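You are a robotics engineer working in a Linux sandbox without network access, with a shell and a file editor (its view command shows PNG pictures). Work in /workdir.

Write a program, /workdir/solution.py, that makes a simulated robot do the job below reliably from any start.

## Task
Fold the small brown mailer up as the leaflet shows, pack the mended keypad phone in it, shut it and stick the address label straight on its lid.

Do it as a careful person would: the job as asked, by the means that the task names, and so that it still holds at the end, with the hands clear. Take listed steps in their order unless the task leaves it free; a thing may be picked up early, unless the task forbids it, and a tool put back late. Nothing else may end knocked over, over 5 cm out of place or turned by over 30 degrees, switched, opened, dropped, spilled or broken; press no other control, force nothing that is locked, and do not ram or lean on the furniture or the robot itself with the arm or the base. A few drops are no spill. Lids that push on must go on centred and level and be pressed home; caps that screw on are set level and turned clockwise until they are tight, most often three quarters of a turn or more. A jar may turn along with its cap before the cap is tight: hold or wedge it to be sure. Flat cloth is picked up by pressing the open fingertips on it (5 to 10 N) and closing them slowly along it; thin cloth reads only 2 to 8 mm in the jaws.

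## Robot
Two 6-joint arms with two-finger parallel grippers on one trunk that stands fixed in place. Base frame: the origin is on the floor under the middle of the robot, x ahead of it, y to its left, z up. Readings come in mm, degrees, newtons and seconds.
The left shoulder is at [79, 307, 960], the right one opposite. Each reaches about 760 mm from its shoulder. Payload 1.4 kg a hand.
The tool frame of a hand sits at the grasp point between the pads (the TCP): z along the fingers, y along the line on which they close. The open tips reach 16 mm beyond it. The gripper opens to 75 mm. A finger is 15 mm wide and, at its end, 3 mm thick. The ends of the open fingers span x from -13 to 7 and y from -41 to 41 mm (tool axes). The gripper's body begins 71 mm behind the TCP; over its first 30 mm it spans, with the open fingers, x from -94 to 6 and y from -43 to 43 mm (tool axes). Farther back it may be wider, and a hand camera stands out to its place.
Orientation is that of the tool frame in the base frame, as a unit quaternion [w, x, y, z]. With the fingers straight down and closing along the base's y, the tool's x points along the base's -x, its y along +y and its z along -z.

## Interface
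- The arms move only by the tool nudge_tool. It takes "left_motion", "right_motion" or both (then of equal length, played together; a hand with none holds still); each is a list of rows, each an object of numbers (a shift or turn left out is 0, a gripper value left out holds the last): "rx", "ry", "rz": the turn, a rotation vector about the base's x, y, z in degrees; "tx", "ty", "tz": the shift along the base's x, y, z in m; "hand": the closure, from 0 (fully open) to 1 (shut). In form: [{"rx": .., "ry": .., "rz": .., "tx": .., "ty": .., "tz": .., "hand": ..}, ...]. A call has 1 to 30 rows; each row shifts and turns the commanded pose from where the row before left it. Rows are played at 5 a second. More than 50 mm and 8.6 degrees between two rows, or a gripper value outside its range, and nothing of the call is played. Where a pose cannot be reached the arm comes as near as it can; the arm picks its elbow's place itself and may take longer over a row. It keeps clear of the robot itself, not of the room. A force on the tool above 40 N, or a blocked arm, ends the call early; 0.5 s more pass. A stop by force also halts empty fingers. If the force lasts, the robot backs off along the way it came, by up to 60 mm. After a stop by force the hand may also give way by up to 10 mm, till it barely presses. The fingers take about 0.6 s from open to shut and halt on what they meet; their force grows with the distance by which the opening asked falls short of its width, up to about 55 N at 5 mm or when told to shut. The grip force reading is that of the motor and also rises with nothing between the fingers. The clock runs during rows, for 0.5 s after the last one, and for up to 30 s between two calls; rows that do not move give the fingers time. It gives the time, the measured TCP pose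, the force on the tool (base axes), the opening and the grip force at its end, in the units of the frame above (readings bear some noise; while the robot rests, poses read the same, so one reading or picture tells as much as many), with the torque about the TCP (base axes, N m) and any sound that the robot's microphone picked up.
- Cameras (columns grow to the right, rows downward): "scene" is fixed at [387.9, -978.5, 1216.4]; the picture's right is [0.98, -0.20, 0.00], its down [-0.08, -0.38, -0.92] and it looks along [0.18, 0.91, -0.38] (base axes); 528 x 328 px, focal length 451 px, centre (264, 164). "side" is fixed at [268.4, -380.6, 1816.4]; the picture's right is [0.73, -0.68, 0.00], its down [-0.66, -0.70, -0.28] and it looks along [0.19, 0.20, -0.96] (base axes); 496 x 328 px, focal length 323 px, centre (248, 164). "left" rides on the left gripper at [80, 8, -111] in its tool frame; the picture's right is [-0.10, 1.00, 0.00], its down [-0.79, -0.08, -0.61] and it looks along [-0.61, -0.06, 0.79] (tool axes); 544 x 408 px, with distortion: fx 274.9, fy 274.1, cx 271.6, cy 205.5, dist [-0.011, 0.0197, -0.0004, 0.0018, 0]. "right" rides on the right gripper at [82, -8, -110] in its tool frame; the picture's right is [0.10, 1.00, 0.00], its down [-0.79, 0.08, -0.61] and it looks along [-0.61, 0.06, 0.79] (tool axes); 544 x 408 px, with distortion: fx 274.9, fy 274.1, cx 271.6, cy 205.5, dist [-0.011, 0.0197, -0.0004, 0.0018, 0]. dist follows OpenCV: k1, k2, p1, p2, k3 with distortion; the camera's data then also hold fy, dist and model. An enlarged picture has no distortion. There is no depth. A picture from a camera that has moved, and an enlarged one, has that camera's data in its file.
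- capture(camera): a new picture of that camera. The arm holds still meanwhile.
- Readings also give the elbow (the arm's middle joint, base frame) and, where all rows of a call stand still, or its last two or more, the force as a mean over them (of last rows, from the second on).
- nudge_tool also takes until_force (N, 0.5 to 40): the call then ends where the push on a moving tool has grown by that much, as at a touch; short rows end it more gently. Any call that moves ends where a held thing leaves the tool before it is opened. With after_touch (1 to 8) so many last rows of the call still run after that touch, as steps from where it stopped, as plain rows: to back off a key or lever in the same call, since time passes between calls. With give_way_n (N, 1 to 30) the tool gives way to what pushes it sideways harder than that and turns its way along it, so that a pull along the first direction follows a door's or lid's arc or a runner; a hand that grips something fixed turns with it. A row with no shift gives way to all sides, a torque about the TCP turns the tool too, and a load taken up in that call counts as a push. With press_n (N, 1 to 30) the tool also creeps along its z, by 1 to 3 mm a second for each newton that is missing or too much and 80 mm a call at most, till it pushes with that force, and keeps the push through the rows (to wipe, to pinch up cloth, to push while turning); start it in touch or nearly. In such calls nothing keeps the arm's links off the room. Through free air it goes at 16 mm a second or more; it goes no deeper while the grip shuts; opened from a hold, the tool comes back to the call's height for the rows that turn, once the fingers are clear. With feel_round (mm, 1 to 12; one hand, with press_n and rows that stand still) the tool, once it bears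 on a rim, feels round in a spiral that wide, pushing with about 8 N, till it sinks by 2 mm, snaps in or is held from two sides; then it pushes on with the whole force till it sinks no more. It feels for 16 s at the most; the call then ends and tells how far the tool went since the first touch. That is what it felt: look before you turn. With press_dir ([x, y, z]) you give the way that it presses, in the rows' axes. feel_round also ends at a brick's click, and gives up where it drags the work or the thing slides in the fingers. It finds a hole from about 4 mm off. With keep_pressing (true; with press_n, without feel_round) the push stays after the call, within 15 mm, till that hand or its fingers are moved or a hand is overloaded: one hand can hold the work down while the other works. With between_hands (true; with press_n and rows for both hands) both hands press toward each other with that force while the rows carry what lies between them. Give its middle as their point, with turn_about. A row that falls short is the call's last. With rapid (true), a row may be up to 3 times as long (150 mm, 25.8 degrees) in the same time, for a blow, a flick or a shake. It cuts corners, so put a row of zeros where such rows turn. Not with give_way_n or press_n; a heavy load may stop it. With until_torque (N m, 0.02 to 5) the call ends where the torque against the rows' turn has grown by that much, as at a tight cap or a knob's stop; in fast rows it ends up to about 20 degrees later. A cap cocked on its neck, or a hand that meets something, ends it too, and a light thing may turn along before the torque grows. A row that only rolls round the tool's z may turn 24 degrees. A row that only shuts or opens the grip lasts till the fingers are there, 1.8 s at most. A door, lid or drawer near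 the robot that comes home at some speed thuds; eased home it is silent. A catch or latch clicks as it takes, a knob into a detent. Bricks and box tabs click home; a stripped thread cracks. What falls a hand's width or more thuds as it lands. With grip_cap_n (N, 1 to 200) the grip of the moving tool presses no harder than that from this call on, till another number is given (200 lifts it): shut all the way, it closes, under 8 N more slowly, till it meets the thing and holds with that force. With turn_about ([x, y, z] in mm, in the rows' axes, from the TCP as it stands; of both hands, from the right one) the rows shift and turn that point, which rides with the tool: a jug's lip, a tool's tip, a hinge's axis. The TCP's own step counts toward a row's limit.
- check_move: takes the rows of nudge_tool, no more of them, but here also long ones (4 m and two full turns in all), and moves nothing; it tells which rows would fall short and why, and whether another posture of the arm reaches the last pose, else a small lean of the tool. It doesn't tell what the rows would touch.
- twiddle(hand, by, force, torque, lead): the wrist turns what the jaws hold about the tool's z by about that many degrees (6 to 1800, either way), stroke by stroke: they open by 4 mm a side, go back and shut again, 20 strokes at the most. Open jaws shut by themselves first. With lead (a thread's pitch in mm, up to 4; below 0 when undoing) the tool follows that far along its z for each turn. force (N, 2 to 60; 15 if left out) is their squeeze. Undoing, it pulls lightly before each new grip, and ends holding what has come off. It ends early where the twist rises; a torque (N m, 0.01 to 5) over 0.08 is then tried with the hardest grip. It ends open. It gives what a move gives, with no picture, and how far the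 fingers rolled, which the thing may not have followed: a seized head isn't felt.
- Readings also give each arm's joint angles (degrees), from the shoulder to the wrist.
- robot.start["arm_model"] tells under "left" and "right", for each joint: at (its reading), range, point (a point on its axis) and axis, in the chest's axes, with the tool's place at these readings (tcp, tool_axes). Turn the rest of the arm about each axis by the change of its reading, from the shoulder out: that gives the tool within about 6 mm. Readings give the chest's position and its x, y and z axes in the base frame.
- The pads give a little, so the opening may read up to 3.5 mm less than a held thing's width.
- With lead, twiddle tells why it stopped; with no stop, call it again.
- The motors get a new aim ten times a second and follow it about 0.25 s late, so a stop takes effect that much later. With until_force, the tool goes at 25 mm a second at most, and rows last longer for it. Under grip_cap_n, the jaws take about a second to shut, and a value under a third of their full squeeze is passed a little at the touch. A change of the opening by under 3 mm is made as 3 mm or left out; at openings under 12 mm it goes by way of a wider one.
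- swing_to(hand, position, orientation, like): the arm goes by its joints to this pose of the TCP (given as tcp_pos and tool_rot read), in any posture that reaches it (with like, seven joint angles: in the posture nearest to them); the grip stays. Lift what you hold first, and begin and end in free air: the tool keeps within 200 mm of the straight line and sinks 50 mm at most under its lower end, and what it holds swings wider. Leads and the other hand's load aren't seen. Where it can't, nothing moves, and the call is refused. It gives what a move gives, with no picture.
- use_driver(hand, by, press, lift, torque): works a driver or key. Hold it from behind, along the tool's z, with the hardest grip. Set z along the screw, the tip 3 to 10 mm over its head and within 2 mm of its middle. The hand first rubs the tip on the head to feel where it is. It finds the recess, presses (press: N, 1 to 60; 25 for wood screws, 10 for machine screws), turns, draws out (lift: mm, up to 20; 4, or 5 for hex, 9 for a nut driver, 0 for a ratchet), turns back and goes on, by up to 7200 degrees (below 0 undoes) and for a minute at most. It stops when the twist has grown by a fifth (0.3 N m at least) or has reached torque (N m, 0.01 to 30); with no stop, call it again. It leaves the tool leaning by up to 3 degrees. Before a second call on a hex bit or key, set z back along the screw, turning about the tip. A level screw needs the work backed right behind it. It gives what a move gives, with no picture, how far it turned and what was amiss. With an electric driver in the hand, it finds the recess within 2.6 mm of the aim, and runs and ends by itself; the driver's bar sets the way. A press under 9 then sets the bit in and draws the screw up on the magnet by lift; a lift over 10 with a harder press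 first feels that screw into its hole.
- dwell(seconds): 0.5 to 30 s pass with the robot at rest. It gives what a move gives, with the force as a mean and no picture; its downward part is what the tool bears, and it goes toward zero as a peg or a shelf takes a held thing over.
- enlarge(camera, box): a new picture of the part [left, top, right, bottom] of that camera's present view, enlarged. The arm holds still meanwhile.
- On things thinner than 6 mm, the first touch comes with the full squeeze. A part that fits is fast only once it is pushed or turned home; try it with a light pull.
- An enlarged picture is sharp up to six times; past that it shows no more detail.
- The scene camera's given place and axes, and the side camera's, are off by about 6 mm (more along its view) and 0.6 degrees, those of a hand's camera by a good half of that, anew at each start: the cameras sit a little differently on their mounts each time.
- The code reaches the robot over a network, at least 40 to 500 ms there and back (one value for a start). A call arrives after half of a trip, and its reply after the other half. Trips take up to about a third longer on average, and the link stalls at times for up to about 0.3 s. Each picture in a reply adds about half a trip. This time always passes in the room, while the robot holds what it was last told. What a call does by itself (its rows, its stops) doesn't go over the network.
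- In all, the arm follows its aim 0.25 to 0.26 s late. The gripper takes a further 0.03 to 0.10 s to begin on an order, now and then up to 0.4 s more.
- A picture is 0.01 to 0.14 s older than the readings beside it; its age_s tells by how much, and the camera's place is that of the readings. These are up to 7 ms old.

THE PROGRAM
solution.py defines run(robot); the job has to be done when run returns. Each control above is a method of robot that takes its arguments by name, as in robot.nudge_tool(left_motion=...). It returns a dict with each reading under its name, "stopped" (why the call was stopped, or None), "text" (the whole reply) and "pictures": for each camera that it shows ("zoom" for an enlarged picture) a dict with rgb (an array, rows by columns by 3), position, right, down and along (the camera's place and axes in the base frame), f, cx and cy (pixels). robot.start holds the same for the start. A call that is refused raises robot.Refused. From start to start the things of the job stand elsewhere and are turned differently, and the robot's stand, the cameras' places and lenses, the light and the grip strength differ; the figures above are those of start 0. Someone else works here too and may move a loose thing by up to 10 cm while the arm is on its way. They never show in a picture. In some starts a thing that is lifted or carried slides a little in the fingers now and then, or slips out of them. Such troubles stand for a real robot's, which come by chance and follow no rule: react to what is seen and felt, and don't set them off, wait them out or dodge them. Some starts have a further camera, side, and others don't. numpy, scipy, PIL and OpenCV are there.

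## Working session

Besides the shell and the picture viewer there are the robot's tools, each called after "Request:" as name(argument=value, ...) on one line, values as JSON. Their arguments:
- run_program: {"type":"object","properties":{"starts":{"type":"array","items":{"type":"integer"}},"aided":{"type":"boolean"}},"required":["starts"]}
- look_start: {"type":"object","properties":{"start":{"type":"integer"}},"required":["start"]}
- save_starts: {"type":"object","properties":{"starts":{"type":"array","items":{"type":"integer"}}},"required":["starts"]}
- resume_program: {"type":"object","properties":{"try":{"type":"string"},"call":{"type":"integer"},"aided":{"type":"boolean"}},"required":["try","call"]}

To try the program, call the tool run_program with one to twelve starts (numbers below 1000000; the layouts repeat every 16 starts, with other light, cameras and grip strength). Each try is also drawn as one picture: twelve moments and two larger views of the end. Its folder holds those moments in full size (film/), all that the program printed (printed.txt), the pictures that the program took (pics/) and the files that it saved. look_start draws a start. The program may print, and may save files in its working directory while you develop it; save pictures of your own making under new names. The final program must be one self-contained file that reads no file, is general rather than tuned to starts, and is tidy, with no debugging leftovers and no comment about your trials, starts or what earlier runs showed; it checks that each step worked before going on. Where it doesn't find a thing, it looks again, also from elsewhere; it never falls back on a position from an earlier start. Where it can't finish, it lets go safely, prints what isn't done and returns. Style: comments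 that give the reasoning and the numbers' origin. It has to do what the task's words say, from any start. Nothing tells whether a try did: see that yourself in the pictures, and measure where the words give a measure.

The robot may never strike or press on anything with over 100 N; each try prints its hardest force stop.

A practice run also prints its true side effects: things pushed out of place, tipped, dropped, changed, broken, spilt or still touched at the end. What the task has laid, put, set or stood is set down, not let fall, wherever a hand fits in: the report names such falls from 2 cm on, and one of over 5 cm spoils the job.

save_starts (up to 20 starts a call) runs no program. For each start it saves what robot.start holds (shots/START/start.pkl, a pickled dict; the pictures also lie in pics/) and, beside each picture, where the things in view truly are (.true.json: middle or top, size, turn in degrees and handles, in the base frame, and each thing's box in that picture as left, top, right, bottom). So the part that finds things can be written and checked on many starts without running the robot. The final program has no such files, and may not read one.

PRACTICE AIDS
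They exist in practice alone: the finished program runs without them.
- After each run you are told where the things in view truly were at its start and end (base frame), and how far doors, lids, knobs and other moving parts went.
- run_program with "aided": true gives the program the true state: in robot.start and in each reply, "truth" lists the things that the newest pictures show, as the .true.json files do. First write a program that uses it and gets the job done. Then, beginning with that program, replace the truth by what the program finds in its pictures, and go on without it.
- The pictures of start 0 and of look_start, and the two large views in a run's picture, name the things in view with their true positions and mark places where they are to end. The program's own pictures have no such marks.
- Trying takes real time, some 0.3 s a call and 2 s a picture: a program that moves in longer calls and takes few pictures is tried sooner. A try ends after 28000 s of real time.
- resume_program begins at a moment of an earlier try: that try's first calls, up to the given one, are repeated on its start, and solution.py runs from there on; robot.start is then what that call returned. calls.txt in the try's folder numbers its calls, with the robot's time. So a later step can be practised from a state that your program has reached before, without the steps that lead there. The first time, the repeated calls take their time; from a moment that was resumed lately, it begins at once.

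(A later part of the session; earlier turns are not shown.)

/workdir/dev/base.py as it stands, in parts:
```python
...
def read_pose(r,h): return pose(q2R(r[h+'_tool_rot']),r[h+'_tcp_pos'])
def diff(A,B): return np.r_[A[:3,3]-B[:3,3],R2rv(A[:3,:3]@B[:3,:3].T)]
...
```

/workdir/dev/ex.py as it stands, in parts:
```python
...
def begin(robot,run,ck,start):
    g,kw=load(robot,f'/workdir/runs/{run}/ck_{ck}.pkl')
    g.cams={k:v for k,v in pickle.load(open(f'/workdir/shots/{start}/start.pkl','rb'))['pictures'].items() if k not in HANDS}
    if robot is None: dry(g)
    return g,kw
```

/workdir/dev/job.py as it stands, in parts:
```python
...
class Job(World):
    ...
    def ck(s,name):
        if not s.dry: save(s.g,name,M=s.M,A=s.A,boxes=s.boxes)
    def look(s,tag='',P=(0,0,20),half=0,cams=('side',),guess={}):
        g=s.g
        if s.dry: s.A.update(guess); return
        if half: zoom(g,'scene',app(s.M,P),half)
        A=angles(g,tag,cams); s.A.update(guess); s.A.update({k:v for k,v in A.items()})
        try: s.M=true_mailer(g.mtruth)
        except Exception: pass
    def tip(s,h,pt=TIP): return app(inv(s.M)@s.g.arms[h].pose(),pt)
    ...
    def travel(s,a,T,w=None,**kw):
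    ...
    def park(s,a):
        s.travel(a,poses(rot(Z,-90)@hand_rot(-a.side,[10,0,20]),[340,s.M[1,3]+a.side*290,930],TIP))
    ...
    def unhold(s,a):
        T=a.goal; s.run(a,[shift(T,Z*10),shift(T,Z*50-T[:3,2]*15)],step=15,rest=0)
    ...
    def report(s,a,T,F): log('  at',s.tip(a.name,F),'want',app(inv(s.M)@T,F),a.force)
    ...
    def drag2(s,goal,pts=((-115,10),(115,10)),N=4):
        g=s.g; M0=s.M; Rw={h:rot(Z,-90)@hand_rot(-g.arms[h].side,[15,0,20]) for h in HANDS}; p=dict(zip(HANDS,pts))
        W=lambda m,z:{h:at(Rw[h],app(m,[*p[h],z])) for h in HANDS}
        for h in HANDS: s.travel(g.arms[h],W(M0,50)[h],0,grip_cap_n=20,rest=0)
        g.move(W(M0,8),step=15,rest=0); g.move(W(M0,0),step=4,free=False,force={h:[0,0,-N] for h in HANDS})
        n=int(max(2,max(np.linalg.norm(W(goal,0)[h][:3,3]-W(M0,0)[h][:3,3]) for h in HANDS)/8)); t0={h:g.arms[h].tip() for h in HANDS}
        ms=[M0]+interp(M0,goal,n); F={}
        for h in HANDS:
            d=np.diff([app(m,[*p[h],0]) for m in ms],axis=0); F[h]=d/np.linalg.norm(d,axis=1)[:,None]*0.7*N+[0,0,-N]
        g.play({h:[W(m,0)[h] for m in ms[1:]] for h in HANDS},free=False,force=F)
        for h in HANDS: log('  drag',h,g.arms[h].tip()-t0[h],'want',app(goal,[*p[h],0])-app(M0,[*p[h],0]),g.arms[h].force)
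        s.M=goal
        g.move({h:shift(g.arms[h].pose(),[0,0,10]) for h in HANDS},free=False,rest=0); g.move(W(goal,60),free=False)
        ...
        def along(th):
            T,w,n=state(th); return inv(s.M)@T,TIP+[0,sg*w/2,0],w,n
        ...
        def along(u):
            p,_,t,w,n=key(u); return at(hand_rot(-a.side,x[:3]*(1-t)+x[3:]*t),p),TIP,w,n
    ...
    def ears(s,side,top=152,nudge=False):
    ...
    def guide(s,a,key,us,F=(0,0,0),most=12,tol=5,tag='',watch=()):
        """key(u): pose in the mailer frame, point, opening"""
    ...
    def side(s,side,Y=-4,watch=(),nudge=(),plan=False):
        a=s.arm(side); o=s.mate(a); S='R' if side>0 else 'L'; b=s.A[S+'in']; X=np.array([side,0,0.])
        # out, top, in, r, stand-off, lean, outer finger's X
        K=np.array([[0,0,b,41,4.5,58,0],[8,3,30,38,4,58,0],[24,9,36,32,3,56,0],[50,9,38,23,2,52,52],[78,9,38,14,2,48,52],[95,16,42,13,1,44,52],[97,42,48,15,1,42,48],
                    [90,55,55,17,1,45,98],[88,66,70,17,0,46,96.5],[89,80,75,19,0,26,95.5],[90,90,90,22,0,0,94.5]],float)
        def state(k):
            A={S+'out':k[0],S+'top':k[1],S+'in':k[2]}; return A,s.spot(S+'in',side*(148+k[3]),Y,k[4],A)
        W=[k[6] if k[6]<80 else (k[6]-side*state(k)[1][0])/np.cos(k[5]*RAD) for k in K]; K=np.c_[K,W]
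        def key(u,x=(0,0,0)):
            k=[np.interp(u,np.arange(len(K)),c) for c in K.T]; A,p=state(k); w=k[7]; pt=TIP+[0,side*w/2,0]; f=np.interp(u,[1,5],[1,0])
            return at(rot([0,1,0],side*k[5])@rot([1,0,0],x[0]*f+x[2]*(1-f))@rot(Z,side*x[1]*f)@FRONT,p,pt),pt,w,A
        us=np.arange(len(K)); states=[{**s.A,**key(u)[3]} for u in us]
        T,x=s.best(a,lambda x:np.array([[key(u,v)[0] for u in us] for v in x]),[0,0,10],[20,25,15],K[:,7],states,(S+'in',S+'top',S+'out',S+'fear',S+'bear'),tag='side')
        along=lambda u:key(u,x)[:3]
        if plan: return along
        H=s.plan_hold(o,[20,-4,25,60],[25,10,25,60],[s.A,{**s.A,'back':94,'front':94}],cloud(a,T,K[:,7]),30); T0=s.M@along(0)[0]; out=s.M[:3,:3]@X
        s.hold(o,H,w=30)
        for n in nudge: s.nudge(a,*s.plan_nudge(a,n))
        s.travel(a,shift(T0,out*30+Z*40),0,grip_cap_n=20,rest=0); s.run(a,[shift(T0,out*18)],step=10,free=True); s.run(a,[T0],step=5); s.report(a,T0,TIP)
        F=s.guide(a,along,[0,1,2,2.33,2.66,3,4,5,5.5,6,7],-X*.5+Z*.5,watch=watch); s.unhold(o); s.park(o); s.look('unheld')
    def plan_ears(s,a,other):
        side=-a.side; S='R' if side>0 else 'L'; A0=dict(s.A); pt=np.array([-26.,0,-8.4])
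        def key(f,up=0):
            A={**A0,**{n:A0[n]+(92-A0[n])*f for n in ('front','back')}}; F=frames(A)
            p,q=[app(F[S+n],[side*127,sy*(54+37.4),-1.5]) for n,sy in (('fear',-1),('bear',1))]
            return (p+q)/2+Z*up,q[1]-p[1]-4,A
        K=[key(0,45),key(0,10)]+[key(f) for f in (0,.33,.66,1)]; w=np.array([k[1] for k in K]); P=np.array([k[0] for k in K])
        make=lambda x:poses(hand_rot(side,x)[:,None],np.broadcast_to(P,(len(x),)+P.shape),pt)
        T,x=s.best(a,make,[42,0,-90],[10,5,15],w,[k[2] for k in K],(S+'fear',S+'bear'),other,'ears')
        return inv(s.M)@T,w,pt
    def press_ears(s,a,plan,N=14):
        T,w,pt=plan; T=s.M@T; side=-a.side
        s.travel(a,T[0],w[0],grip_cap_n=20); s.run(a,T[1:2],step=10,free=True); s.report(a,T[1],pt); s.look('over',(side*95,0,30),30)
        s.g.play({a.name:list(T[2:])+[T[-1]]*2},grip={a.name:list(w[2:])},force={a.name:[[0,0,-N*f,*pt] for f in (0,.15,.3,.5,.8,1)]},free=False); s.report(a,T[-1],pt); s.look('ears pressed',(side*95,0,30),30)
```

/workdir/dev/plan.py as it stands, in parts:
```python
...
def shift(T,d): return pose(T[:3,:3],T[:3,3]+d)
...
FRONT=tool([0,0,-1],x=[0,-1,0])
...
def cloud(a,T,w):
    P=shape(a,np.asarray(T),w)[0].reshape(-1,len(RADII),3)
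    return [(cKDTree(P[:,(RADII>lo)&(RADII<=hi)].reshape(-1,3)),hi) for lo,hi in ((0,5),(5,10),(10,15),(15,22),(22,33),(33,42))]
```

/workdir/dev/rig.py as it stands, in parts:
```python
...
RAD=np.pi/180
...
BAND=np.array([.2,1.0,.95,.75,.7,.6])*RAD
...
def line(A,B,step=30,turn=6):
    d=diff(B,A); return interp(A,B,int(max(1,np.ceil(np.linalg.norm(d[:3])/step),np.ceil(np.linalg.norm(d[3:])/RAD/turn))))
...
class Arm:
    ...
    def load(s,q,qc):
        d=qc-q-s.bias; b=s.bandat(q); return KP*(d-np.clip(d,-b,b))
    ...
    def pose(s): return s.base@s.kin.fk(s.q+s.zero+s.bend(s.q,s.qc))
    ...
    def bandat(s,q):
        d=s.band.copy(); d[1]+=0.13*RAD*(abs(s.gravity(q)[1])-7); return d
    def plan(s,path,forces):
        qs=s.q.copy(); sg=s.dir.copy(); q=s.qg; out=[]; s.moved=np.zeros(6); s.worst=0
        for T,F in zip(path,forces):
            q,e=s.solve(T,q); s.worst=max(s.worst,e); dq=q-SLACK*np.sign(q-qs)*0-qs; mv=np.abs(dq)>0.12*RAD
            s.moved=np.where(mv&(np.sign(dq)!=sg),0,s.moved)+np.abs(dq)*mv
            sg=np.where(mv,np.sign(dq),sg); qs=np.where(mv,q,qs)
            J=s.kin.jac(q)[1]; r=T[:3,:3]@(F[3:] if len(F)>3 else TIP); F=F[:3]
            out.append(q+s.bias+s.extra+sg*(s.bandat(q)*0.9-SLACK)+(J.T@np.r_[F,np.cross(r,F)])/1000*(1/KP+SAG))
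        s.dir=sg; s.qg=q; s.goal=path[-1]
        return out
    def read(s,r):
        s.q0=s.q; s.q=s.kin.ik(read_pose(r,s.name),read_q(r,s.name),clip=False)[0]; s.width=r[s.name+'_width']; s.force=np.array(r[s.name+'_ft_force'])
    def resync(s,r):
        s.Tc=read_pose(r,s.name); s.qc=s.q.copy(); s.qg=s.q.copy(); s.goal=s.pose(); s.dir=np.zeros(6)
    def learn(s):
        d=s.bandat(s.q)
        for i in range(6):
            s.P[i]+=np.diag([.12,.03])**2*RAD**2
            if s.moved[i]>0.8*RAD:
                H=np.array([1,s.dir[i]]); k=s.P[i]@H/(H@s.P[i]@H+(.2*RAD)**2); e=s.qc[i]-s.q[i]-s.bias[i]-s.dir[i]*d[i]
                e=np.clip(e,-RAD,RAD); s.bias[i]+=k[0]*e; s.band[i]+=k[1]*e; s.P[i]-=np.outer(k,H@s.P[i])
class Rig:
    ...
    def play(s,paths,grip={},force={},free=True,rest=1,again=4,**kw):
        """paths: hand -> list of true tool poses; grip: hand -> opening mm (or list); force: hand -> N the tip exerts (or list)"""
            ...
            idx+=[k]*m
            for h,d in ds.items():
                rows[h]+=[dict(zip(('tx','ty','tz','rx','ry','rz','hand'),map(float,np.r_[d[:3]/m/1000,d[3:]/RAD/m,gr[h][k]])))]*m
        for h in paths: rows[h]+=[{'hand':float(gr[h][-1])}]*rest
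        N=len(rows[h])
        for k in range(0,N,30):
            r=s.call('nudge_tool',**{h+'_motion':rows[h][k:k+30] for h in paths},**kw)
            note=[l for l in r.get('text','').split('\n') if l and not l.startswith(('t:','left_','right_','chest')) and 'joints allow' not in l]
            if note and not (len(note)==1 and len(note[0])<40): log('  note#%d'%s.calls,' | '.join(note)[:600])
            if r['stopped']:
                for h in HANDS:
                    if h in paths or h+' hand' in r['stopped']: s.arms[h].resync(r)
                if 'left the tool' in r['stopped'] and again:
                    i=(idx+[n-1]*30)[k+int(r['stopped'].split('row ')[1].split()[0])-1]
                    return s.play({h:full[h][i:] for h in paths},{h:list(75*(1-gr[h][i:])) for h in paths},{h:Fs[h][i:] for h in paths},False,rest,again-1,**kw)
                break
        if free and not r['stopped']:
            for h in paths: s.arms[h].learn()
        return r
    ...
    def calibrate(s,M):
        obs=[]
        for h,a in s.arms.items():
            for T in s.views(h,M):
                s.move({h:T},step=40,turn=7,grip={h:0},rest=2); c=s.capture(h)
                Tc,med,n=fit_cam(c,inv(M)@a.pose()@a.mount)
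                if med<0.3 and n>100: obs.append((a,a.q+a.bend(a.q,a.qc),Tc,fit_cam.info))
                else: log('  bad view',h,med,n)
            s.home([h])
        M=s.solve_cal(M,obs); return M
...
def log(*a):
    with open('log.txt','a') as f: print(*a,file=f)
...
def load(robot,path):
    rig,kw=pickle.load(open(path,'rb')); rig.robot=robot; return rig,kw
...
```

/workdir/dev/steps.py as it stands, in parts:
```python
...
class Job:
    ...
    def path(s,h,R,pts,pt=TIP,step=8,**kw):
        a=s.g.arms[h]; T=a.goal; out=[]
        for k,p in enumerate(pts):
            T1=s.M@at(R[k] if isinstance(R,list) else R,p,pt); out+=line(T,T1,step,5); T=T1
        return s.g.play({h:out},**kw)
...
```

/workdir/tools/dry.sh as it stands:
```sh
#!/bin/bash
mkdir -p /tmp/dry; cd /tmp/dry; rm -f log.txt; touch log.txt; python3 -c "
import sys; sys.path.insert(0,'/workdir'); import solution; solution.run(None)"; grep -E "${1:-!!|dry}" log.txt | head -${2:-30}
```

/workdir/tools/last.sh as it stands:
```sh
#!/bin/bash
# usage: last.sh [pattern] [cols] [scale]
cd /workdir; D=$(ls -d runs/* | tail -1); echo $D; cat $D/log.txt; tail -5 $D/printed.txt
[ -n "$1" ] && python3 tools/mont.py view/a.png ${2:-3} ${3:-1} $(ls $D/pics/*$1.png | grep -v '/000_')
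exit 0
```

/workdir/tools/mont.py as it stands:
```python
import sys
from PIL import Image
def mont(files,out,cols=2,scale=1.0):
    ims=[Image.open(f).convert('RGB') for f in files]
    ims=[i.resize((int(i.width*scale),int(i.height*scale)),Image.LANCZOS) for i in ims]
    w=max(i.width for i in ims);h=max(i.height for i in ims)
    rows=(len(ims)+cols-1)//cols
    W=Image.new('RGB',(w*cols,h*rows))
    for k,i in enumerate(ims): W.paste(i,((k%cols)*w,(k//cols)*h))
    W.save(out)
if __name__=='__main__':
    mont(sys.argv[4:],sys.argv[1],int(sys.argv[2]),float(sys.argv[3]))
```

View /workdir/view/a.png

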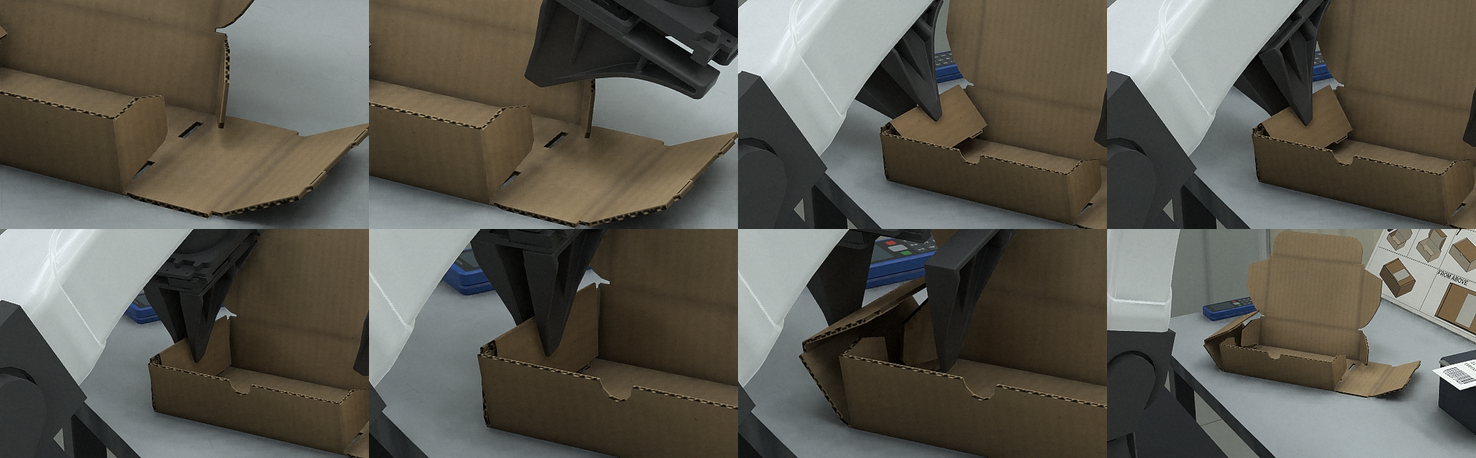

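```bash
cd /workdir && sed -n '355,364p' runs/044_start10/calls.txt | cut -c1-400; python3 - <<'E'
import sys; sys.path.insert(0,'dev')
from job import *
g,kw=load(None,'runs/044_start10/ck_pressed.pkl'); a=g.right
print(a.q/RAD,a.qc/RAD,a.qg/RAD); print(a.kin.lim.T/RAD); print(g.last['text'][:1500]); print(a.bias/RAD,a.band/RAD)
g,kw=load(None,'runs/043_start10/ck_Lhalf.pkl'); print(g.right.q/RAD)
E
```

```text
355 543.6 s capture
356 550.3 s nudge_tool
357 551.9 s nudge_tool
358 552.0 s enlarge
359 552.2 s capture
360 554.3 s nudge_tool
361 554.4 s enlarge
362 554.6 s capture
363 556.3 s nudge_tool
364 557.3 s nudge_tool
[20.6 60.  64.1 53.1 64.5 85.8] [13.4 67.3 80.4 43.7 52.7 70.1] [15.1 61.  76.8 47.4 42.6 72.7]
[[-148.  -88.    2.  -88.    2. -118.]
 [ 173.  118.  175.   88.  178.  118.]]
t: 554.3
left_tcp_pos: [365.1, 121.4, 778.5]
left_tool_rot: [0.164, -0.204, 0.896, -0.359]
left_ft_force: [2.0, -2.5, 1.6]
left_ft_torque: [-0.16, -0.06, 0.03]
left_width: 31.1
left_grip_force: 2.2
left_joint angles: [12.9, 27.7, 0.0, 145.8, -32.6, 62.4, 48.6]
left_elbow: [199.0, 267.9, 1194.0]
right_tcp_pos: [481.6, -23.2, 799.2]
right_tool_rot: [-0.162, 0.521, 0.824, 0.151]
right_ft_force: [0.6, -1.7, 6.2]
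right_ft_torque: [-0.02, -0.06, -0.13]
right_width: 32.2
right_grip_force: 0.1
right_joint angles: [20.6, 59.9, 0.0, 64.2, 53.0, 64.6, 85.9]
right_elbow: [292.9, -213.1, 1092.1]
right joints allow a turn about the tool's z of: [30.0, -210.0]
chest position: [-0.3, -0.1, 960.1]
chest axes: [[1.0, 0.0, 0.0001], [0.0, 1.0, 0.0001], [-0.0001, -0.0001, 1.0]]
[-1.2  0.2  1.  -0.7 -0.6 -1.4] [0.3 1.2 1.1 1.4 1.1 1.1]
[ 8.5 10.8 87.  63.5 73.6 -0.9]
```

```bash
cd /workdir && python3 - <<'E'
import sys; sys.path.insert(0,'dev')
from job import *
for f in ('runs/040_start10/ck_ears.pkl','runs/043_start10/ck_Lhalf.pkl','runs/044_start10/ck_pressed.pkl','runs/044_start10/ck_side1.pkl'):
    g,kw=load(None,f)
    for a in (g.left,g.right): print(f[5:8],a.name,(a.qc-a.q)/RAD,pd(diff(a.Tc,read_pose(g.last,a.name))),a.force)
E
grep -h "note" runs/0[34]*/log.txt | cut -c1-250 | sort | uniq | head -30
```

```text
040 left [-0.2  0.8 -1.2  0.8  0.5 -0.5] [ 1.6  3.1  1.   0.4  0.4 -0.4] [-3.2 -0.6 -1. ]
040 right [ 0.1 -1.4  0.8  0.7  0.6  1.1] [-6.5 -0.9  3.9 -0.6  0.2 -1. ] [5.2 1.  0.9]
043 left [-0.6  0.4  1.1  5.8  2.7 -2.1] [-21.4  16.2 -20.6   4.6   5.4   0.7] [ 1.3 -2.4  1.9]
043 right [ -3.9   1.7  11.5   5.2   3.9 -11.4] [-60.1 -48.6 -62.6  -7.4  14.7   6.4] [-4.8  0.1 -2.5]
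044 left [-0.3  0.4  1.   4.7  2.7 -1.5] [-18.9  13.4 -18.4   4.1   4.7   0.8] [ 2.  -2.5  1.6]
044 right [ -7.2   7.3  16.4  -9.4 -11.9 -15.7] [-69.1 -55.3 -87.1  10.4   9.5   5.3] [ 0.6 -1.7  6.2]
044 left [-0.4  1.5 -1.5  0.8 -0.5 -0.6] [ 3.5  1.  -1.  -0.6  0.6 -0.2] [-5.1 -1.9 -2. ]
044 right [ -4.2  -6.5  27.4  -7.1   8.6 -10.3] [-74.8 -60.8 -86.6 -10.3  10.4   4.9] [6.6 1.  2.7]
  note#181 stops so far: 1, the hardest at 40 N | stopped in row 4 (right hand): the force on the tool passed its limit at 40 N (the readings are from after the stop); the commanded pose is now the measured one
  note#184 stops so far: 1, the hardest at 44 N | stopped in row 2 (right hand): the force on the tool passed its limit at 44 N (the readings are from after the stop); the commanded pose is now the measured one
  note#185 the right forearm leant on something, up to 4 N
  note#214 left hand out of reach, approached as far as the arm can: row 1 (row 1: the arm would meet the robot's body; short by 7.0 mm and 2.0 degrees) | stops so far: 1, the hardest at 40 N
  note#225 stops so far: 2, the hardest at 40 N | stopped in row 4 (left hand): the force on the tool passed its limit at 40 N (the readings are from after the stop); the commanded pose is now the measured one
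  note#226 stops so far: 3, the hardest at 48 N | stopped in row 11 (left hand): the force on the tool passed its limit at 48 N (the readings are from after the stop); the commanded pose is now the measured one
  note#257 stops so far: 1, the hardest at 40 N | stopped in row 4 (left hand): the force on the tool passed its limit at 40 N (the readings are from after the stop); the commanded pose is now the measured one
  note#277 right hand out of reach, approached as far as the arm can: row 12 (row 12: the arm would meet the other arm; short by 4.0 mm and 0.0 degrees) | stops so far: 1, the hardest at 40 N
  note#314 stops so far: 2, the hardest at 50 N | stopped in row 6 (left hand): the force on the tool passed its limit at 50 N (the readings are from after the stop); the commanded pose is now the measured one
  note#318 stops so far: 3, the hardest at 50 N | stopped in row 10 (left hand): the force on the tool passed its limit at 48 N (the readings are from after the stop); the commanded pose is now the measured one
  note#344 stopped in row 2 (left hand): the held thing left the tool; the commanded pose is now the measured one
  note#362 stopped in row 6 (left hand): the held thing left the tool; the commanded pose is now the measured one
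  note#363 stopped in row 3 (left hand): the held thing left the tool; the commanded pose is now the measured one
  note#365 stopped in row 7 (left hand): the held thing left the tool; the commanded pose is now the measured one
  note#367 stopped in row 2 (left hand): the held thing left the tool; the commanded pose is now the measured one
  note#368 stopped in row 6 (left hand): the held thing left the tool; the commanded pose is now the measured one
  note#372 stopped in row 2 (left hand): the held thing left the tool; the commanded pose is now the measured one
  note#381 right hand out of reach, approached as far as the arm can: row 6 (row 6: the arm would meet the other arm; short by 4.0 mm and 1.0 degrees)
```

```bash
cd /workdir && python3 - <<'E'
s=open('dev/rig.py').read()
s=s.replace("""        s.dir=sg; s.qg=q; s.goal=path[-1]
""","""        s.dir=sg; s.qg=q; s.goal=path[-1]; s.push=forces[-1]
""")
s=s.replace("""                for h in HANDS:
                    if h in paths or h+' hand' in r['stopped']: s.arms[h].resync(r)
""","""                for h,a in s.arms.items():
                    if h not in paths and np.any(getattr(a,'push',0)): full[h]=[a.goal]*n; gr[h]=np.full(n,a.grip); Fs[h]=np.tile(a.push,(n,1))
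                    a.resync(r)
""")
s=s.replace("{h:full[h][i:] for h in paths},{h:list(75*(1-gr[h][i:])) for h in paths},{h:Fs[h][i:] for h in paths}","{h:full[h][i:] for h in full},{h:list(75*(1-gr[h][i:])) for h in full},{h:Fs[h][i:] for h in full}")
s=s.replace("""        d=s.bandat(s.q)
        for i in range(6):""","""        d=s.bandat(s.q)
        if np.abs(s.qc-s.q-s.bias-s.dir*d).max()>4*RAD: log('  !! off its command',s.name,(s.qc-s.q)/RAD)
        for i in range(6):""")
open('dev/rig.py','w').write(s)
E
cat > solution.py <<'E'
import sys; sys.path.insert(0,'/workdir/dev')
from job import *
def run(robot):
    g,kw=begin(robot,'043_start10','Lhalf',10); j=Job(g,**kw); a=g.left; A=dict(j.A); j.A.update(Lin=20,Lout=0,Ltop=0); along=j.side(-1,plan=True); j.A=A
    o=g.right; o.bias=pickle.load(open('/workdir/runs/040_start10/ck_ears.pkl','rb'))[0].right.bias; o.band=BAND.copy(); o.qc=o.q+o.bias+o.dir*o.bandat(o.q); o.Tc=o.kin.fk(o.qc); o.goal=o.pose(); o.qg=o.q.copy(); a.push=np.array([0,0,-5.])
    j.press_ears(g.right,j.plan_ears(g.right,cloud(a,[j.M@along(u)[0] for u in (8,9,10)],30))); j.ck('pressed')
    F=j.guide(a,along,[8,8.33,8.66,9,9.33,9.66,10],[-1,0,-3],most=8,watch=(8.33,9,10))
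    g.play({a.name:[a.goal]*4},grip={a.name:6},force={a.name:-Z*4},free=False); log(a.width); j.look('squeezed',(-90,0,30),30); j.ck('squeezed')
    g.play({a.name:[a.goal]*4},grip={a.name:70},free=False); j.look('opened',(-90,0,30),30)
    j.run(a,[shift(a.goal,Z*70)],step=12); j.unhold(g.right); j.park(g.left); j.park(g.right); j.look('end',(0,0,40),80,cams=('side','left','right')); j.ck('side1')
E
tools/dry.sh 'plan|!!|room|aim|want|dry'
```

```text
  plan side left [-7 21 16] {'trunk': 9, 'phone': 11, 'Ltop': 13}
  plan ears right [ 46   4 -82] {'Rwing': 3, 'feeder': 3, 'Rin': 5}
  at [100.7   3.5  52.7] want [99.2  3.2 52.2] [0. 0. 0.]
  at [97.9  3.1 40.4] want [99.2  2.5 34.7] [0. 0. 0.]
```

Request:
resume_program(try="043_start10", call=355, aided=true)

```text
start 10: the program ran to its end; ended at 585 s after 36 calls; force stops 0; side effects: none; picture: runs/045_start10/film.png
truly, at the start (base frame, mm): small brown mailer middle [401.0, 29.0, 741.0], turned -82.0 degrees; mended keypad phone middle [525.0, 246.0, 748.0], turned -43.0 degrees; small brown mailer inside top [405.0, 29.0, 743.0], turned -82.0 degrees; address label middle [524.0, -251.0, 815.0], turned -97.0 degrees; small brown mailer left inner wall middle [376.0, 199.0, 741.0], turned to 0.0 degrees (shut 90.0, open 0.0); small brown mailer left wall top middle [380.0, 172.0, 741.0], turned to 0.0 degrees (shut 90.0, open 0.0); label feeder middle [562.0, -256.0, 777.0], turned -97.0 degrees; small brown mailer left front ear middle [309.0, 130.0, 741.0], turned to -0.0 degrees (shut 90.0, open 0.0); small brown mailer left outer wall middle [384.0, 145.0, 741.0], turned to 0.0 degrees (shut 90.0, open 0.0); small brown mailer right inner wall middle [425.0, -141.0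, 741.0], turned to 0.0 degrees (shut 90.0, open 0.0); small brown mailer right front ear middle [341.0, -94.0, 741.0], turned to -0.0 degrees (shut 90.0, open 0.0); small brown mailer right wall top middle [421.0, -115.0, 741.0], turned to 0.0 degrees (shut 90.0, open 0.0); small brown mailer left back ear middle [461.0, 151.0, 741.0], turned to 0.0 degrees (shut 90.0, open 0.0)
truly, at the end (base frame, mm): small brown mailer middle [401.0, 31.0, 741.0], turned -67.0 degrees; mended keypad phone middle [448.0, 310.0, 748.0], turned 0.0 degrees; small brown mailer inside top [405.0, 33.0, 743.0], turned -67.0 degrees; address label middle [524.0, -251.0, 815.0], turned -97.0 degrees; small brown mailer left lid wing middle [425.0, 149.0, 842.0], turned to -1.5 degrees (shut 90.0, open 0.0); small brown mailer left wall top middle [353.0, 144.0, 783.0], turned to 45.0 degrees (shut 90.0, open 0.0); small brown mailer left inner wall middle [362.0, 124.0, 797.0], turned to 55.1 degrees (shut 90.0, open 0.0); small brown mailer left outer wall middle [359.0, 131.0, 760.0], turned to 51.7 degrees (shut 90.0, open 0.0); small brown mailer right inner wall middle [468.0, -126.0, 750.0], turned to 20.2 degrees (shut 90.0, open 0.0); small brown mailer left back ear middle [396.0, 130.0, 767.0], turned to 81.6 degrees (shut 90.0, open 0.0); small brown mailer right front ear middle [406.0, -66.0, 767.0], turned to 86.5 degrees (shut 90.0, open 0.0); label feeder middle [562.0, -256.0, 777.0], turned -97.0 degrees; small brown mailer left front ear middle [334.0, 104.0, 767.0], turned to 81.6 degrees (shut 90.0, open 0.0); small brown mailer right wall top middle [458.0, -102.0, 742.0], turned to -0.8 degrees (shut 90.0, open 0.0); small brown mailer right lid wing middle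 [496.0, -35.0, 843.0], turned to 21.0 degrees (shut 90.0, open 0.0); small brown mailer right outer wall middle [447.0, -77.0, 742.0], turned to 0.7 degrees (shut 90.0, open 0.0)
truly, parts that move: small brown mailer left inner wall turns from 90 (shut) to 0 (open) degrees: 0 at the start, 0 to 96.3 on the way, 55.1 at the end; small brown mailer left wall top turns from 90 (shut) to 0 (open) degrees: 0 at the start, 0 to 79.2 on the way, 45 at the end; small brown mailer left front ear turns from 90 (shut) to 0 (open) degrees: -0 at the start, -0 to 90 on the way, 81.6 at the end; small brown mailer left outer wall turns from 90 (shut) to 0 (open) degrees: 0 at the start, 0 to 90.5 on the way, 51.7 at the end; small brown mailer right inner wall turns from 90 (shut) to 0 (open) degrees: 0 at the start, 0 to 20.2 on the way, 20.2 at the end; small brown mailer right front ear turns from 90 (shut) to 0 (open) degrees: -0 at the start, -0 to 90.5 on the way, 86.5 at the end; small brown mailer right wall top turns from 90 (shut) to 0 (open) degrees: 0 at the start, -0.8 to 0.5 on the way, -0.8 at the end; small brown mailer left back ear turns from 90 (shut) to 0 (open) degrees: 0 at the start, 0 to 91.4 on the way, 81.6 at the end
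```

```bash
cd /workdir && tools/last.sh zoom 4 0.7 | grep -v plan | sed 's/ | seen.*//' | cut -c1-330
```

```text
runs/045_start10
  at [99.4  1.9 52.1] want [99.2  3.2 52.2] [-0.6  0.4  2.2]
   [over #359] ([407.0, 30.0, 741.0], -66.0, 0) Lbear=88 Lfear=88 Lin=67 Lout=84 Ltop=57 Lwing=-1 Rbear=60 Rfear=90 Rwing=21 front=79
  at [99.   5.1 41.7] want [100.6   3.   34.7] [-4.7 -2.7 19.4]
   [ears pressed #362] ([405.0, 30.0, 741.0], -67.0, 0) Lbear=88 Lfear=88 Lin=68 Lout=84 Ltop=60 Lwing=-1 Rbear=60 Rfear=90 Rwing=21 back=80
== checkpoint pressed call 362 t 554.7
  guide 8.3:F-1,-3 e-0,-2 w-1
   [u 8 #365] ([405.0, 30.0, 741.0], -67.0, 0) Lbear=90 Lfear=89 Lin=71 Lout=88 Ltop=69 Lwing=-1 Rbear=60 Rfear=90 Rwing=21 back=80
  note#367 stopped in row 2 (left hand): the held thing left the tool; the commanded pose is now the measured one
  guide 8.7:F-1,-3 e1,0 w-1 | 9.0:F-1,-3 e2,0 w-2
   [u 9 #370] ([405.0, 30.0, 741.0], -67.0, 0) Lbear=89 Lfear=89 Lin=81 Lout=88 Ltop=75 Lwing=-1 Rbear=57 Rfear=88 Rwing=21 back=81
  note#371 stopped in row 2 (left hand): the held thing left the tool; the commanded pose is now the measured one
  note#373 stopped in row 2 (left hand): the held thing left the tool; the commanded pose is now the measured one
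  guide 9.3:F-0,-4 e1,1 w-1 | 9.7:F-0,-4 e1,1 w-0 | 10.0:F-0,-4 e-2,-2 w3
   [u 10 #377] ([404.0, 30.0, 741.0], -67.0, 0) Lbear=91 Lfear=90 Lin=96 Lout=90 Ltop=73 Lwing=-1 Rbear=51 Rfear=86 Rwing=21 back=82
  guide 
12.7
   [squeezed #380] ([404.0, 30.0, 741.0], -67.0, 0) Lbear=91 Lfear=90 Lin=96 Lout=90 Ltop=73 Lwing=-1 Rbear=51 Rfear=86 Rwing=21 back=82
== checkpoint squeezed call 380 t 570.4
   [opened #383] ([404.0, 30.0, 742.0], -67.0, 0) Lbear=88 Lfear=88 Lin=73 Lout=84 Ltop=61 Rbear=50 Rfear=86 Rin=20 Rwing=21 back=83
   [end #391] ([401.0, 31.0, 741.0], -67.0, 0) Lbear=81 Lfear=81 Lin=55 Lout=51 Ltop=45 Lwing=-1 Rfear=86 Rin=20 Rwing=21
== checkpoint side1 call 391 t 584.0
```

View /workdir/view/a.png

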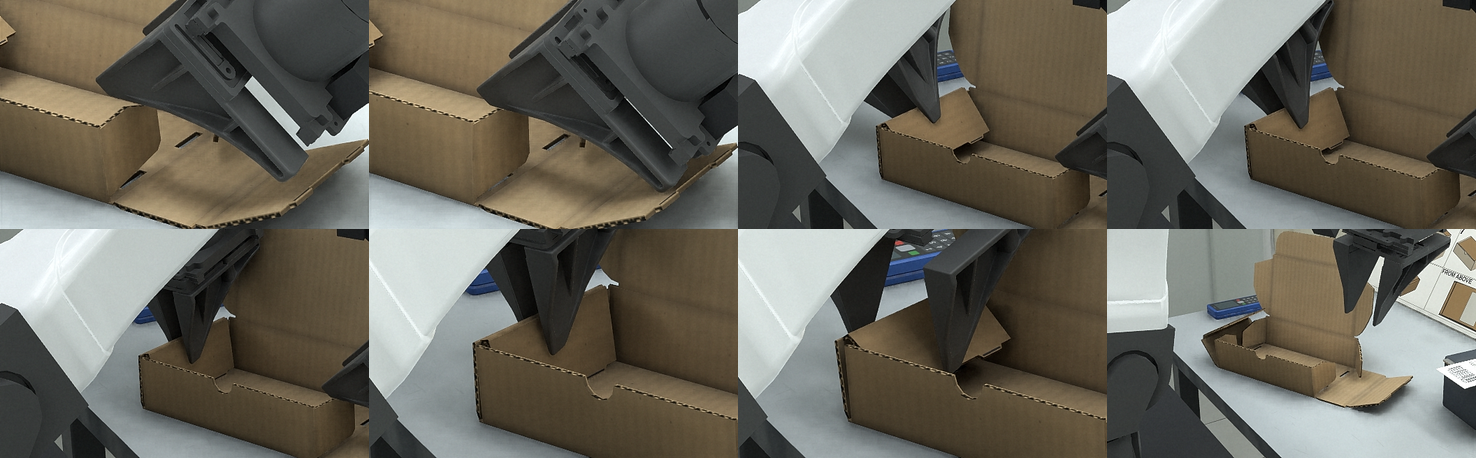

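```bash
cd /workdir && python3 - <<'E'
s=open('dev/rig.py').read()
s=s.replace("if note and not (len(note)==1 and len(note[0])<40): log","note=[l for l in note if not l.startswith('stops so far')]\n            if note: log")
open('dev/rig.py','w').write(s)
E
cat > solution.py <<'E'
import sys; sys.path.insert(0,'/workdir/dev')
from job import *
def run(robot):
    g,kw=begin(robot,'045_start10','squeezed',10); j=Job(g,**kw); a=g.left; o=g.right; h=a.name; T=a.goal; C=('side','left')
    def step(tag,T,w,F,n=4,**kw):
        g.play({h:line(a.goal,T,4,3)+[T]*n},grip={h:w},force={h:j.M[:3,:3]@F},free=False,**kw); log(tag,j.tip(h),a.width,a.force,g.last['left_grip_force']); j.look(tag,(-90,0,20),18,cams=C)
    step('cap35',T,0,[0,0,-2],8,grip_cap_n=35)
    step('cap200',T,0,[0,0,-2],6,grip_cap_n=200)
    step('down12',T,0,[0,0,-12])
    step('down25',T,0,[0,0,-25]); j.ck('down')
    step('up',T,0,[0,0,0])
    step('open',T,24,[0,0,0])
    step('open',T,70,[0,0,0])
E
tools/dry.sh 'plan|!!|room|aim|want|dry'
```

```text
(no output)
```

Request:
resume_program(try="045_start10", call=380, aided=true)

```text
start 10: the program ran to its end; ended at 588 s after 28 calls; force stops 0; side effects: post box right front ear is still touched; post box right back ear is still touched; picture: runs/046_start10/film.png
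truly, at the start (base frame, mm): small brown mailer middle [401.0, 29.0, 741.0], turned -82.0 degrees; mended keypad phone middle [525.0, 246.0, 748.0], turned -43.0 degrees; small brown mailer inside top [405.0, 29.0, 743.0], turned -82.0 degrees; address label middle [524.0, -251.0, 815.0], turned -97.0 degrees; small brown mailer left inner wall middle [376.0, 199.0, 741.0], turned to 0.0 degrees (shut 90.0, open 0.0); small brown mailer left wall top middle [380.0, 172.0, 741.0], turned to 0.0 degrees (shut 90.0, open 0.0); label feeder middle [562.0, -256.0, 777.0], turned -97.0 degrees; small brown mailer left front ear middle [309.0, 130.0, 741.0], turned to -0.0 degrees (shut 90.0, open 0.0); small brown mailer left outer wall middle [384.0, 145.0, 741.0], turned to 0.0 degrees (shut 90.0, open 0.0); small brown mailer right inner wall middle [425.0, -141.0, 741.0], turned to 0.0 degrees (shut 90.0, open 0.0); small brown mailer right front ear middle [341.0, -94.0, 741.0], turned to -0.0 degrees (shut 90.0, open 0.0); small brown mailer right wall top middle [421.0, -115.0, 741.0], turned to 0.0 degrees (shut 90.0, open 0.0); small brown mailer left back ear middle [461.0, 151.0, 741.0], turned to 0.0 degrees (shut 90.0, open 0.0)
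truly, at the end (base frame, mm): small brown mailer middle [404.0, 30.0, 743.0], turned -67.0 degrees; mended keypad phone middle [448.0, 310.0, 748.0], turned 0.0 degrees; small brown mailer inside top [408.0, 32.0, 745.0], turned -67.0 degrees; address label middle [524.0, -251.0, 815.0], turned -97.0 degrees; small brown mailer left inner wall middle [365.0, 121.0, 797.0], turned to 63.0 degrees (shut 90.0, open 0.0); small brown mailer left front ear middle [339.0, 102.0, 768.0], turned to 85.2 degrees (shut 90.0, open 0.0); small brown mailer left outer wall middle [362.0, 129.0, 764.0], turned to 51.4 degrees (shut 90.0, open 0.0); small brown mailer left wall top middle [356.0, 142.0, 786.0], turned to 45.1 degrees (shut 90.0, open 0.0); small brown mailer left back ear middle [399.0, 129.0, 770.0], turned to 81.6 degrees (shut 90.0, open 0.0); small brown mailer right front ear middle [411.0, -67.0, 765.0], turned to 85.7 degrees (shut 90.0, open 0.0); small brown mailer right back ear middle [481.0, -52.0, 766.0], turned to 49.6 degrees (shut 90.0, open 0.0); small brown mailer right outer wall middle [450.0, -78.0, 742.0], turned to 1.0 degrees (shut 90.0, open 0.0); small brown mailer right lid wing middle [500.0, -37.0, 843.0], turned to 21.0 degrees (shut 90.0, open 0.0); small brown mailer right wall top middle [461.0, -103.0, 742.0], turned to -0.8 degrees (shut 90.0, open 0.0); small brown mailer back wall middle [456.0, 52.0, 767.0], turned to 83.3 degrees (shut 90.0, open 0.0); small brown mailer right inner wall middle [471.0, -127.0, 749.0], turned to 20.2 degrees (shut 90.0, open 0.0)
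truly, parts that move: small brown mailer left inner wall turns from 90 (shut) to 0 (open) degrees: 0 at the start, 0 to 108.8 on the way, 63 at the end; small brown mailer left wall top turns from 90 (shut) to 0 (open) degrees: 0 at the start, 0 to 79.2 on the way, 45.1 at the end; small brown mailer left front ear turns from 90 (shut) to 0 (open) degrees: -0 at the start, -0 to 90.1 on the way, 85.2 at the end; small brown mailer left outer wall turns from 90 (shut) to 0 (open) degrees: 0 at the start, 0 to 90.5 on the way, 51.4 at the end; small brown mailer right inner wall turns from 90 (shut) to 0 (open) degrees: 0 at the start, 0 to 20.2 on the way, 20.2 at the end; small brown mailer right front ear turns from 90 (shut) to 0 (open) degrees: -0 at the start, -0 to 90.5 on the way, 85.7 at the end; small brown mailer right wall top turns from 90 (shut) to 0 (open) degrees: 0 at the start, -0.8 to 0.5 on the way, -0.8 at the end; small brown mailer left back ear turns from 90 (shut) to 0 (open) degrees: 0 at the start, 0 to 91.4 on the way, 81.6 at the end
```

```bash
cd /workdir && tools/last.sh zoom 4 0.7 | grep -v plan | sed 's/ | seen.*//' | cut -c1-330
```

```text
runs/046_start10
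cap35 [-87.9  -0.1  25.8] 12.1 [0.3 1.4 7.2] 28.5
   [cap35 #384] ([404.0, 30.0, 741.0], -67.0, 0) Lbear=90 Lfear=90 Lin=99 Lout=90 Ltop=71 Lwing=-1 Rbear=51 Rfear=86 Rwing=21 back=82
cap200 [-90.1  -0.1  25.7] 8.6 [1.6 0.5 4.9] 52.0
   [cap200 #388] ([404.0, 30.0, 741.0], -67.0, 0) Lbear=89 Lfear=89 Lin=108 Lout=90 Ltop=71 Lwing=-1 Rbear=51 Rfear=86 Rwing=21 back=82
down12 [-90.1  -1.4  25.3] 8.5 [ 1.8  1.2 16.9] 51.3
   [down12 #392] ([404.0, 30.0, 741.0], -67.0, 0) Lbear=89 Lfear=89 Lin=108 Lout=90 Ltop=71 Lwing=-1 Rbear=51 Rfear=86 Rwing=21 back=82
down25 [-92.7  -3.1  23.9] 8.5 [ 2.6  1.2 22.8] 52.3
   [down25 #396] ([404.0, 30.0, 741.0], -67.0, 0) Lbear=89 Lfear=89 Lin=108 Lout=90 Ltop=71 Lwing=-1 Rbear=51 Rfear=86 Rwing=21 back=82
== checkpoint down call 396 t 580.7
up [-89.7   0.5  25.7] 8.5 [3.3 0.1 0. ] 51.8
   [up #400] ([404.0, 30.0, 742.0], -67.0, 0) Lbear=89 Lfear=89 Lin=108 Lout=90 Ltop=71 Lwing=-1 Rbear=50 Rfear=86 Rwing=21 back=82
open [-84.4  -0.7  26.1] 23.7 [-0.3  1.3  3.1] 0.4
   [open #404] ([404.0, 30.0, 741.0], -67.0, 0) Lbear=89 Lfear=89 Lin=87 Lout=87 Ltop=64 Lwing=-1 Rbear=50 Rfear=86 Rwing=21 back=83
open [-91.8  -6.   24.3] 70.4 [-0.9  0.1  2.2] 0.0
   [open #408] ([404.0, 30.0, 743.0], -67.0, 1) Lbear=81 Lfear=85 Lin=63 Lout=51 Ltop=45 Rbear=49 Rfear=85 Rin=20 Rout=1 Rwing=21 back=83
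```

View /workdir/view/a.png

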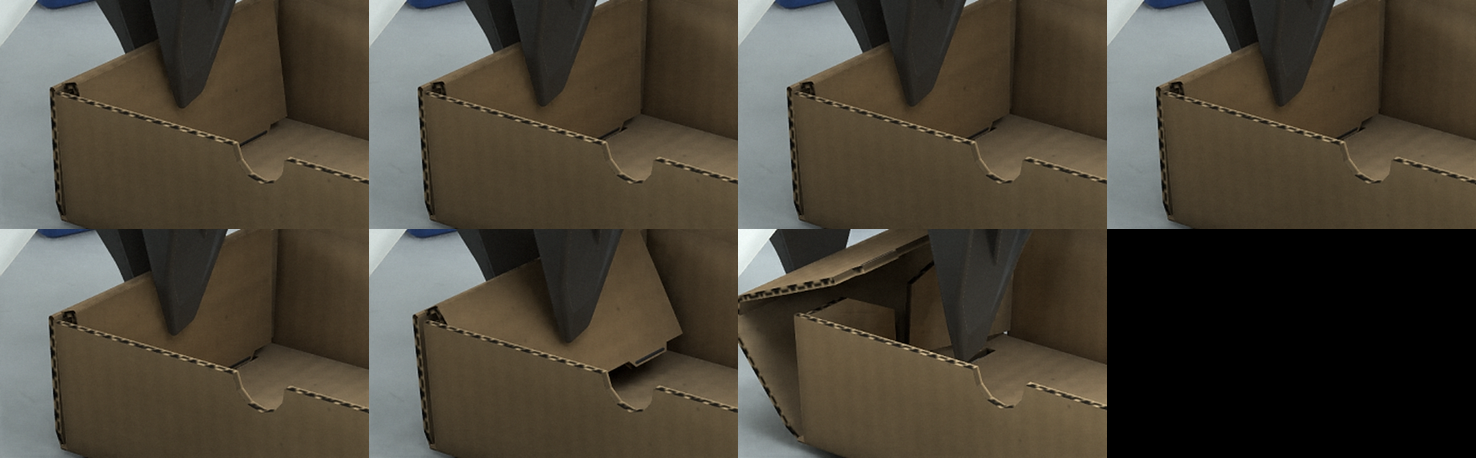

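```bash
cd /workdir && python3 - <<'E'
s=open('dev/job.py').read()
i=s.index("        if plan: return along"); k=s.index("    def plan_ears")
s=s[:i]+'''        if plan: return along
        def roll(lam,d=24):
            w=9*np.cos(lam*RAD)+(d+9*np.sin(lam*RAD))*np.tan(lam*RAD)
            return at(rot([0,1,0],-side*lam)@rot([1,0,0],x[2])@FRONT,[side*94.5,Y,49],[0,-side*w/2,16-d]),w
        sweep=cloud(a,np.r_[T,[s.M@roll(20)[0]]],np.r_[K[:,7],20]); T0=s.M@along(0)[0]; out=s.M[:3,:3]@X; C=(side*90,0,25)
        s.press_ears(o,s.plan_ears(o,sweep))
        s.travel(a,shift(T0,out*30+Z*40),0,grip_cap_n=20,rest=0); s.run(a,[shift(T0,out*18)],step=10,free=True); s.run(a,[T0],step=5); s.report(a,T0,TIP)
        F=s.guide(a,along,[0,1,2,2.33,2.66,3,4,5,5.5,6,7,7.5,8,8.5,9,9.5,10],-X*.5+Z*.5,most=8,watch=watch); s.ck('rolled')
        s.g.play({a.name:[a.goal]*6},grip={a.name:0},force={a.name:-Z*2},free=False,grip_cap_n=200); log(a.width,s.tip(a.name)); s.look('squeezed',C,20); s.ck('squeezed')
        d=49-s.tip(a.name)[2]
        for lams in ((3,6,9),(12,15),(18,21),(24,27)):
            K2=[roll(l,d) for l in lams]; s.g.play({a.name:[s.M@k[0] for k in K2]},grip={a.name:[k[1]-4 for k in K2]},force={a.name:[0,0,-8,0,side*70,0]},free=False)
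            log(a.width,K2[-1][1],pd(diff(a.pose(),a.goal)),s.g.last[a.name+'_grip_force']); s.look('roll %d'%lams[-1],C,20)
        K2=[roll(l,d) for l in (20,10,0)]; s.g.play({a.name:[s.M@k[0] for k in K2]},grip={a.name:[30,40,50]},free=False,rest=3); s.look('opened',C,20); s.ck('opened')
'''+s[k:]
open('dev/job.py','w').write(s)
E
cat > solution.py <<'E'
import sys; sys.path.insert(0,'/workdir/dev')
from job import *
def run(robot):
    g,kw=begin(robot,'040_start10','ears',10); j=Job(g,**kw); log(j.A,j.M[:3,3]); j.A.setdefault('Rin',20)
    j.side(1,watch=(5,7,9))
E
tools/dry.sh 'plan|!!|room|aim|want|dry|Lin'
```

```text
{'Rin': 23, 'Lin': 19, 'Rtop': 0, 'Ltop': 0, 'Rfear': 90, 'Lfear': 80, 'Rout': 0, 'Lout': 0, 'Rbear': 60, 'Lbear': 81, 'front': 80, 'Lwing': -1, 'back': 71, 'lid': 0, 'Rwing': 21, 'tuck': -1} [400.  39. 743.]
  plan side right [ 4 24  7] {'feeder': -31, 'label': -30, 'reach': -2}Traceback (most recent call last):
  File "<string>", line 2, in <module>
    import sys; sys.path.insert(0,'/workdir'); import solution; solution.run(None)
                                                                ~~~~~~~~~~~~^^^^^^
  File "/workdir/solution.py", line 5, in run
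    j.side(1,watch=(5,7,9))
    ~~~~~~^^^^^^^^^^^^^^^^^
  File "/workdir/dev/job.py", line 270, in side
    T,x=s.best(a,lambda x:np.array([[key(u,v)[0] for u in us] for v in x]),[0,0,10],[20,25,15],K[:,7],states,(S+'in',S+'top',S+'out',S+'fear',S+'bear'),tag='side')
        ~~~~~~^^^^^^^^^^^^^^^^^^^^^^^^^^^^^^^^^^^^^^^^^^^^^^^^^^^^^^^^^^^^^^^^^^^^^^^^^^^^^^^^^^^^^^^^^^^^^^^^^^^^^^^^^^^^^^^^^^^^^^^^^^^^^^^^^^^^^^^^^^^^^^^^^^^^^
  File "/workdir/dev/plan.py", line 77, in best
    assert s.spare>-15 and y.get('reach',0)>-6,y
           ^^^^^^^^^^^^^^^^^^^^^^^^^^^^^^^^^^^
AssertionError: {'feeder': -31, 'label': -30, 'reach': -2}
```

```bash
cd /workdir && cat > solution.py <<'E'
import sys; sys.path.insert(0,'/workdir/dev')
from job import *
def run(robot):
    g,kw=begin(robot,'040_start10','ears',10); j=Job(g,**kw)
    j.ears(1); j.park(g.left); j.ck('ears')
    j.side(-1,watch=(5,7,9))
E
tools/dry.sh 'plan|!!|room|aim|want|dry|Lin'
```

```text
  plan Rbear right [36 23 15 27 32 73] {'Rwing': 10, 'Rfear': 10, 'feeder': 13}
  plan hold left [24  0 37 95] {'other': 11, 'Lin': 12, 'Lfear': 17}
  hold [-20.8   1.    4.6] want [-24.   -0.1   0. ] [0. 0. 0.] [  1.8  -1.8 -18.9]
  dry #322 gap 17 (58,61) margins 52 57 [ 29.4  33.4 123.4  -6.1  66.1 -37.9] [ 32.9  38.8 111.4  -6.6  66.4 -61. ]
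  plan side left [-11  24   9] {'trunk': 9, 'phone': 10, 'table': 13}
  plan ears right [ 50   4 -92] {'Rin': 2, 'Rwing': 2, 'feeder': 4}
  at [94.6  4.3 54.2] want [93.2  3.8 53.7] [0. 0. 0.]
  at [92.2  1.  40.3] want [93.2  0.3 34.6] [0. 0. 0.]
  !! travel left {'trunk': -2, 'reach': 17, 'tuck': 25}
  at [-189.4   -3.6    5.8] want [-188.7   -4.     6.2] [0. 0. 0.]
  dry #353 gap 21 (84,82) margins 19 34 [ 35.7  52.9  78.2  68.8 111.9  58.3] [16.5 60.2 80.9 43.6 38.9 84.5]
```

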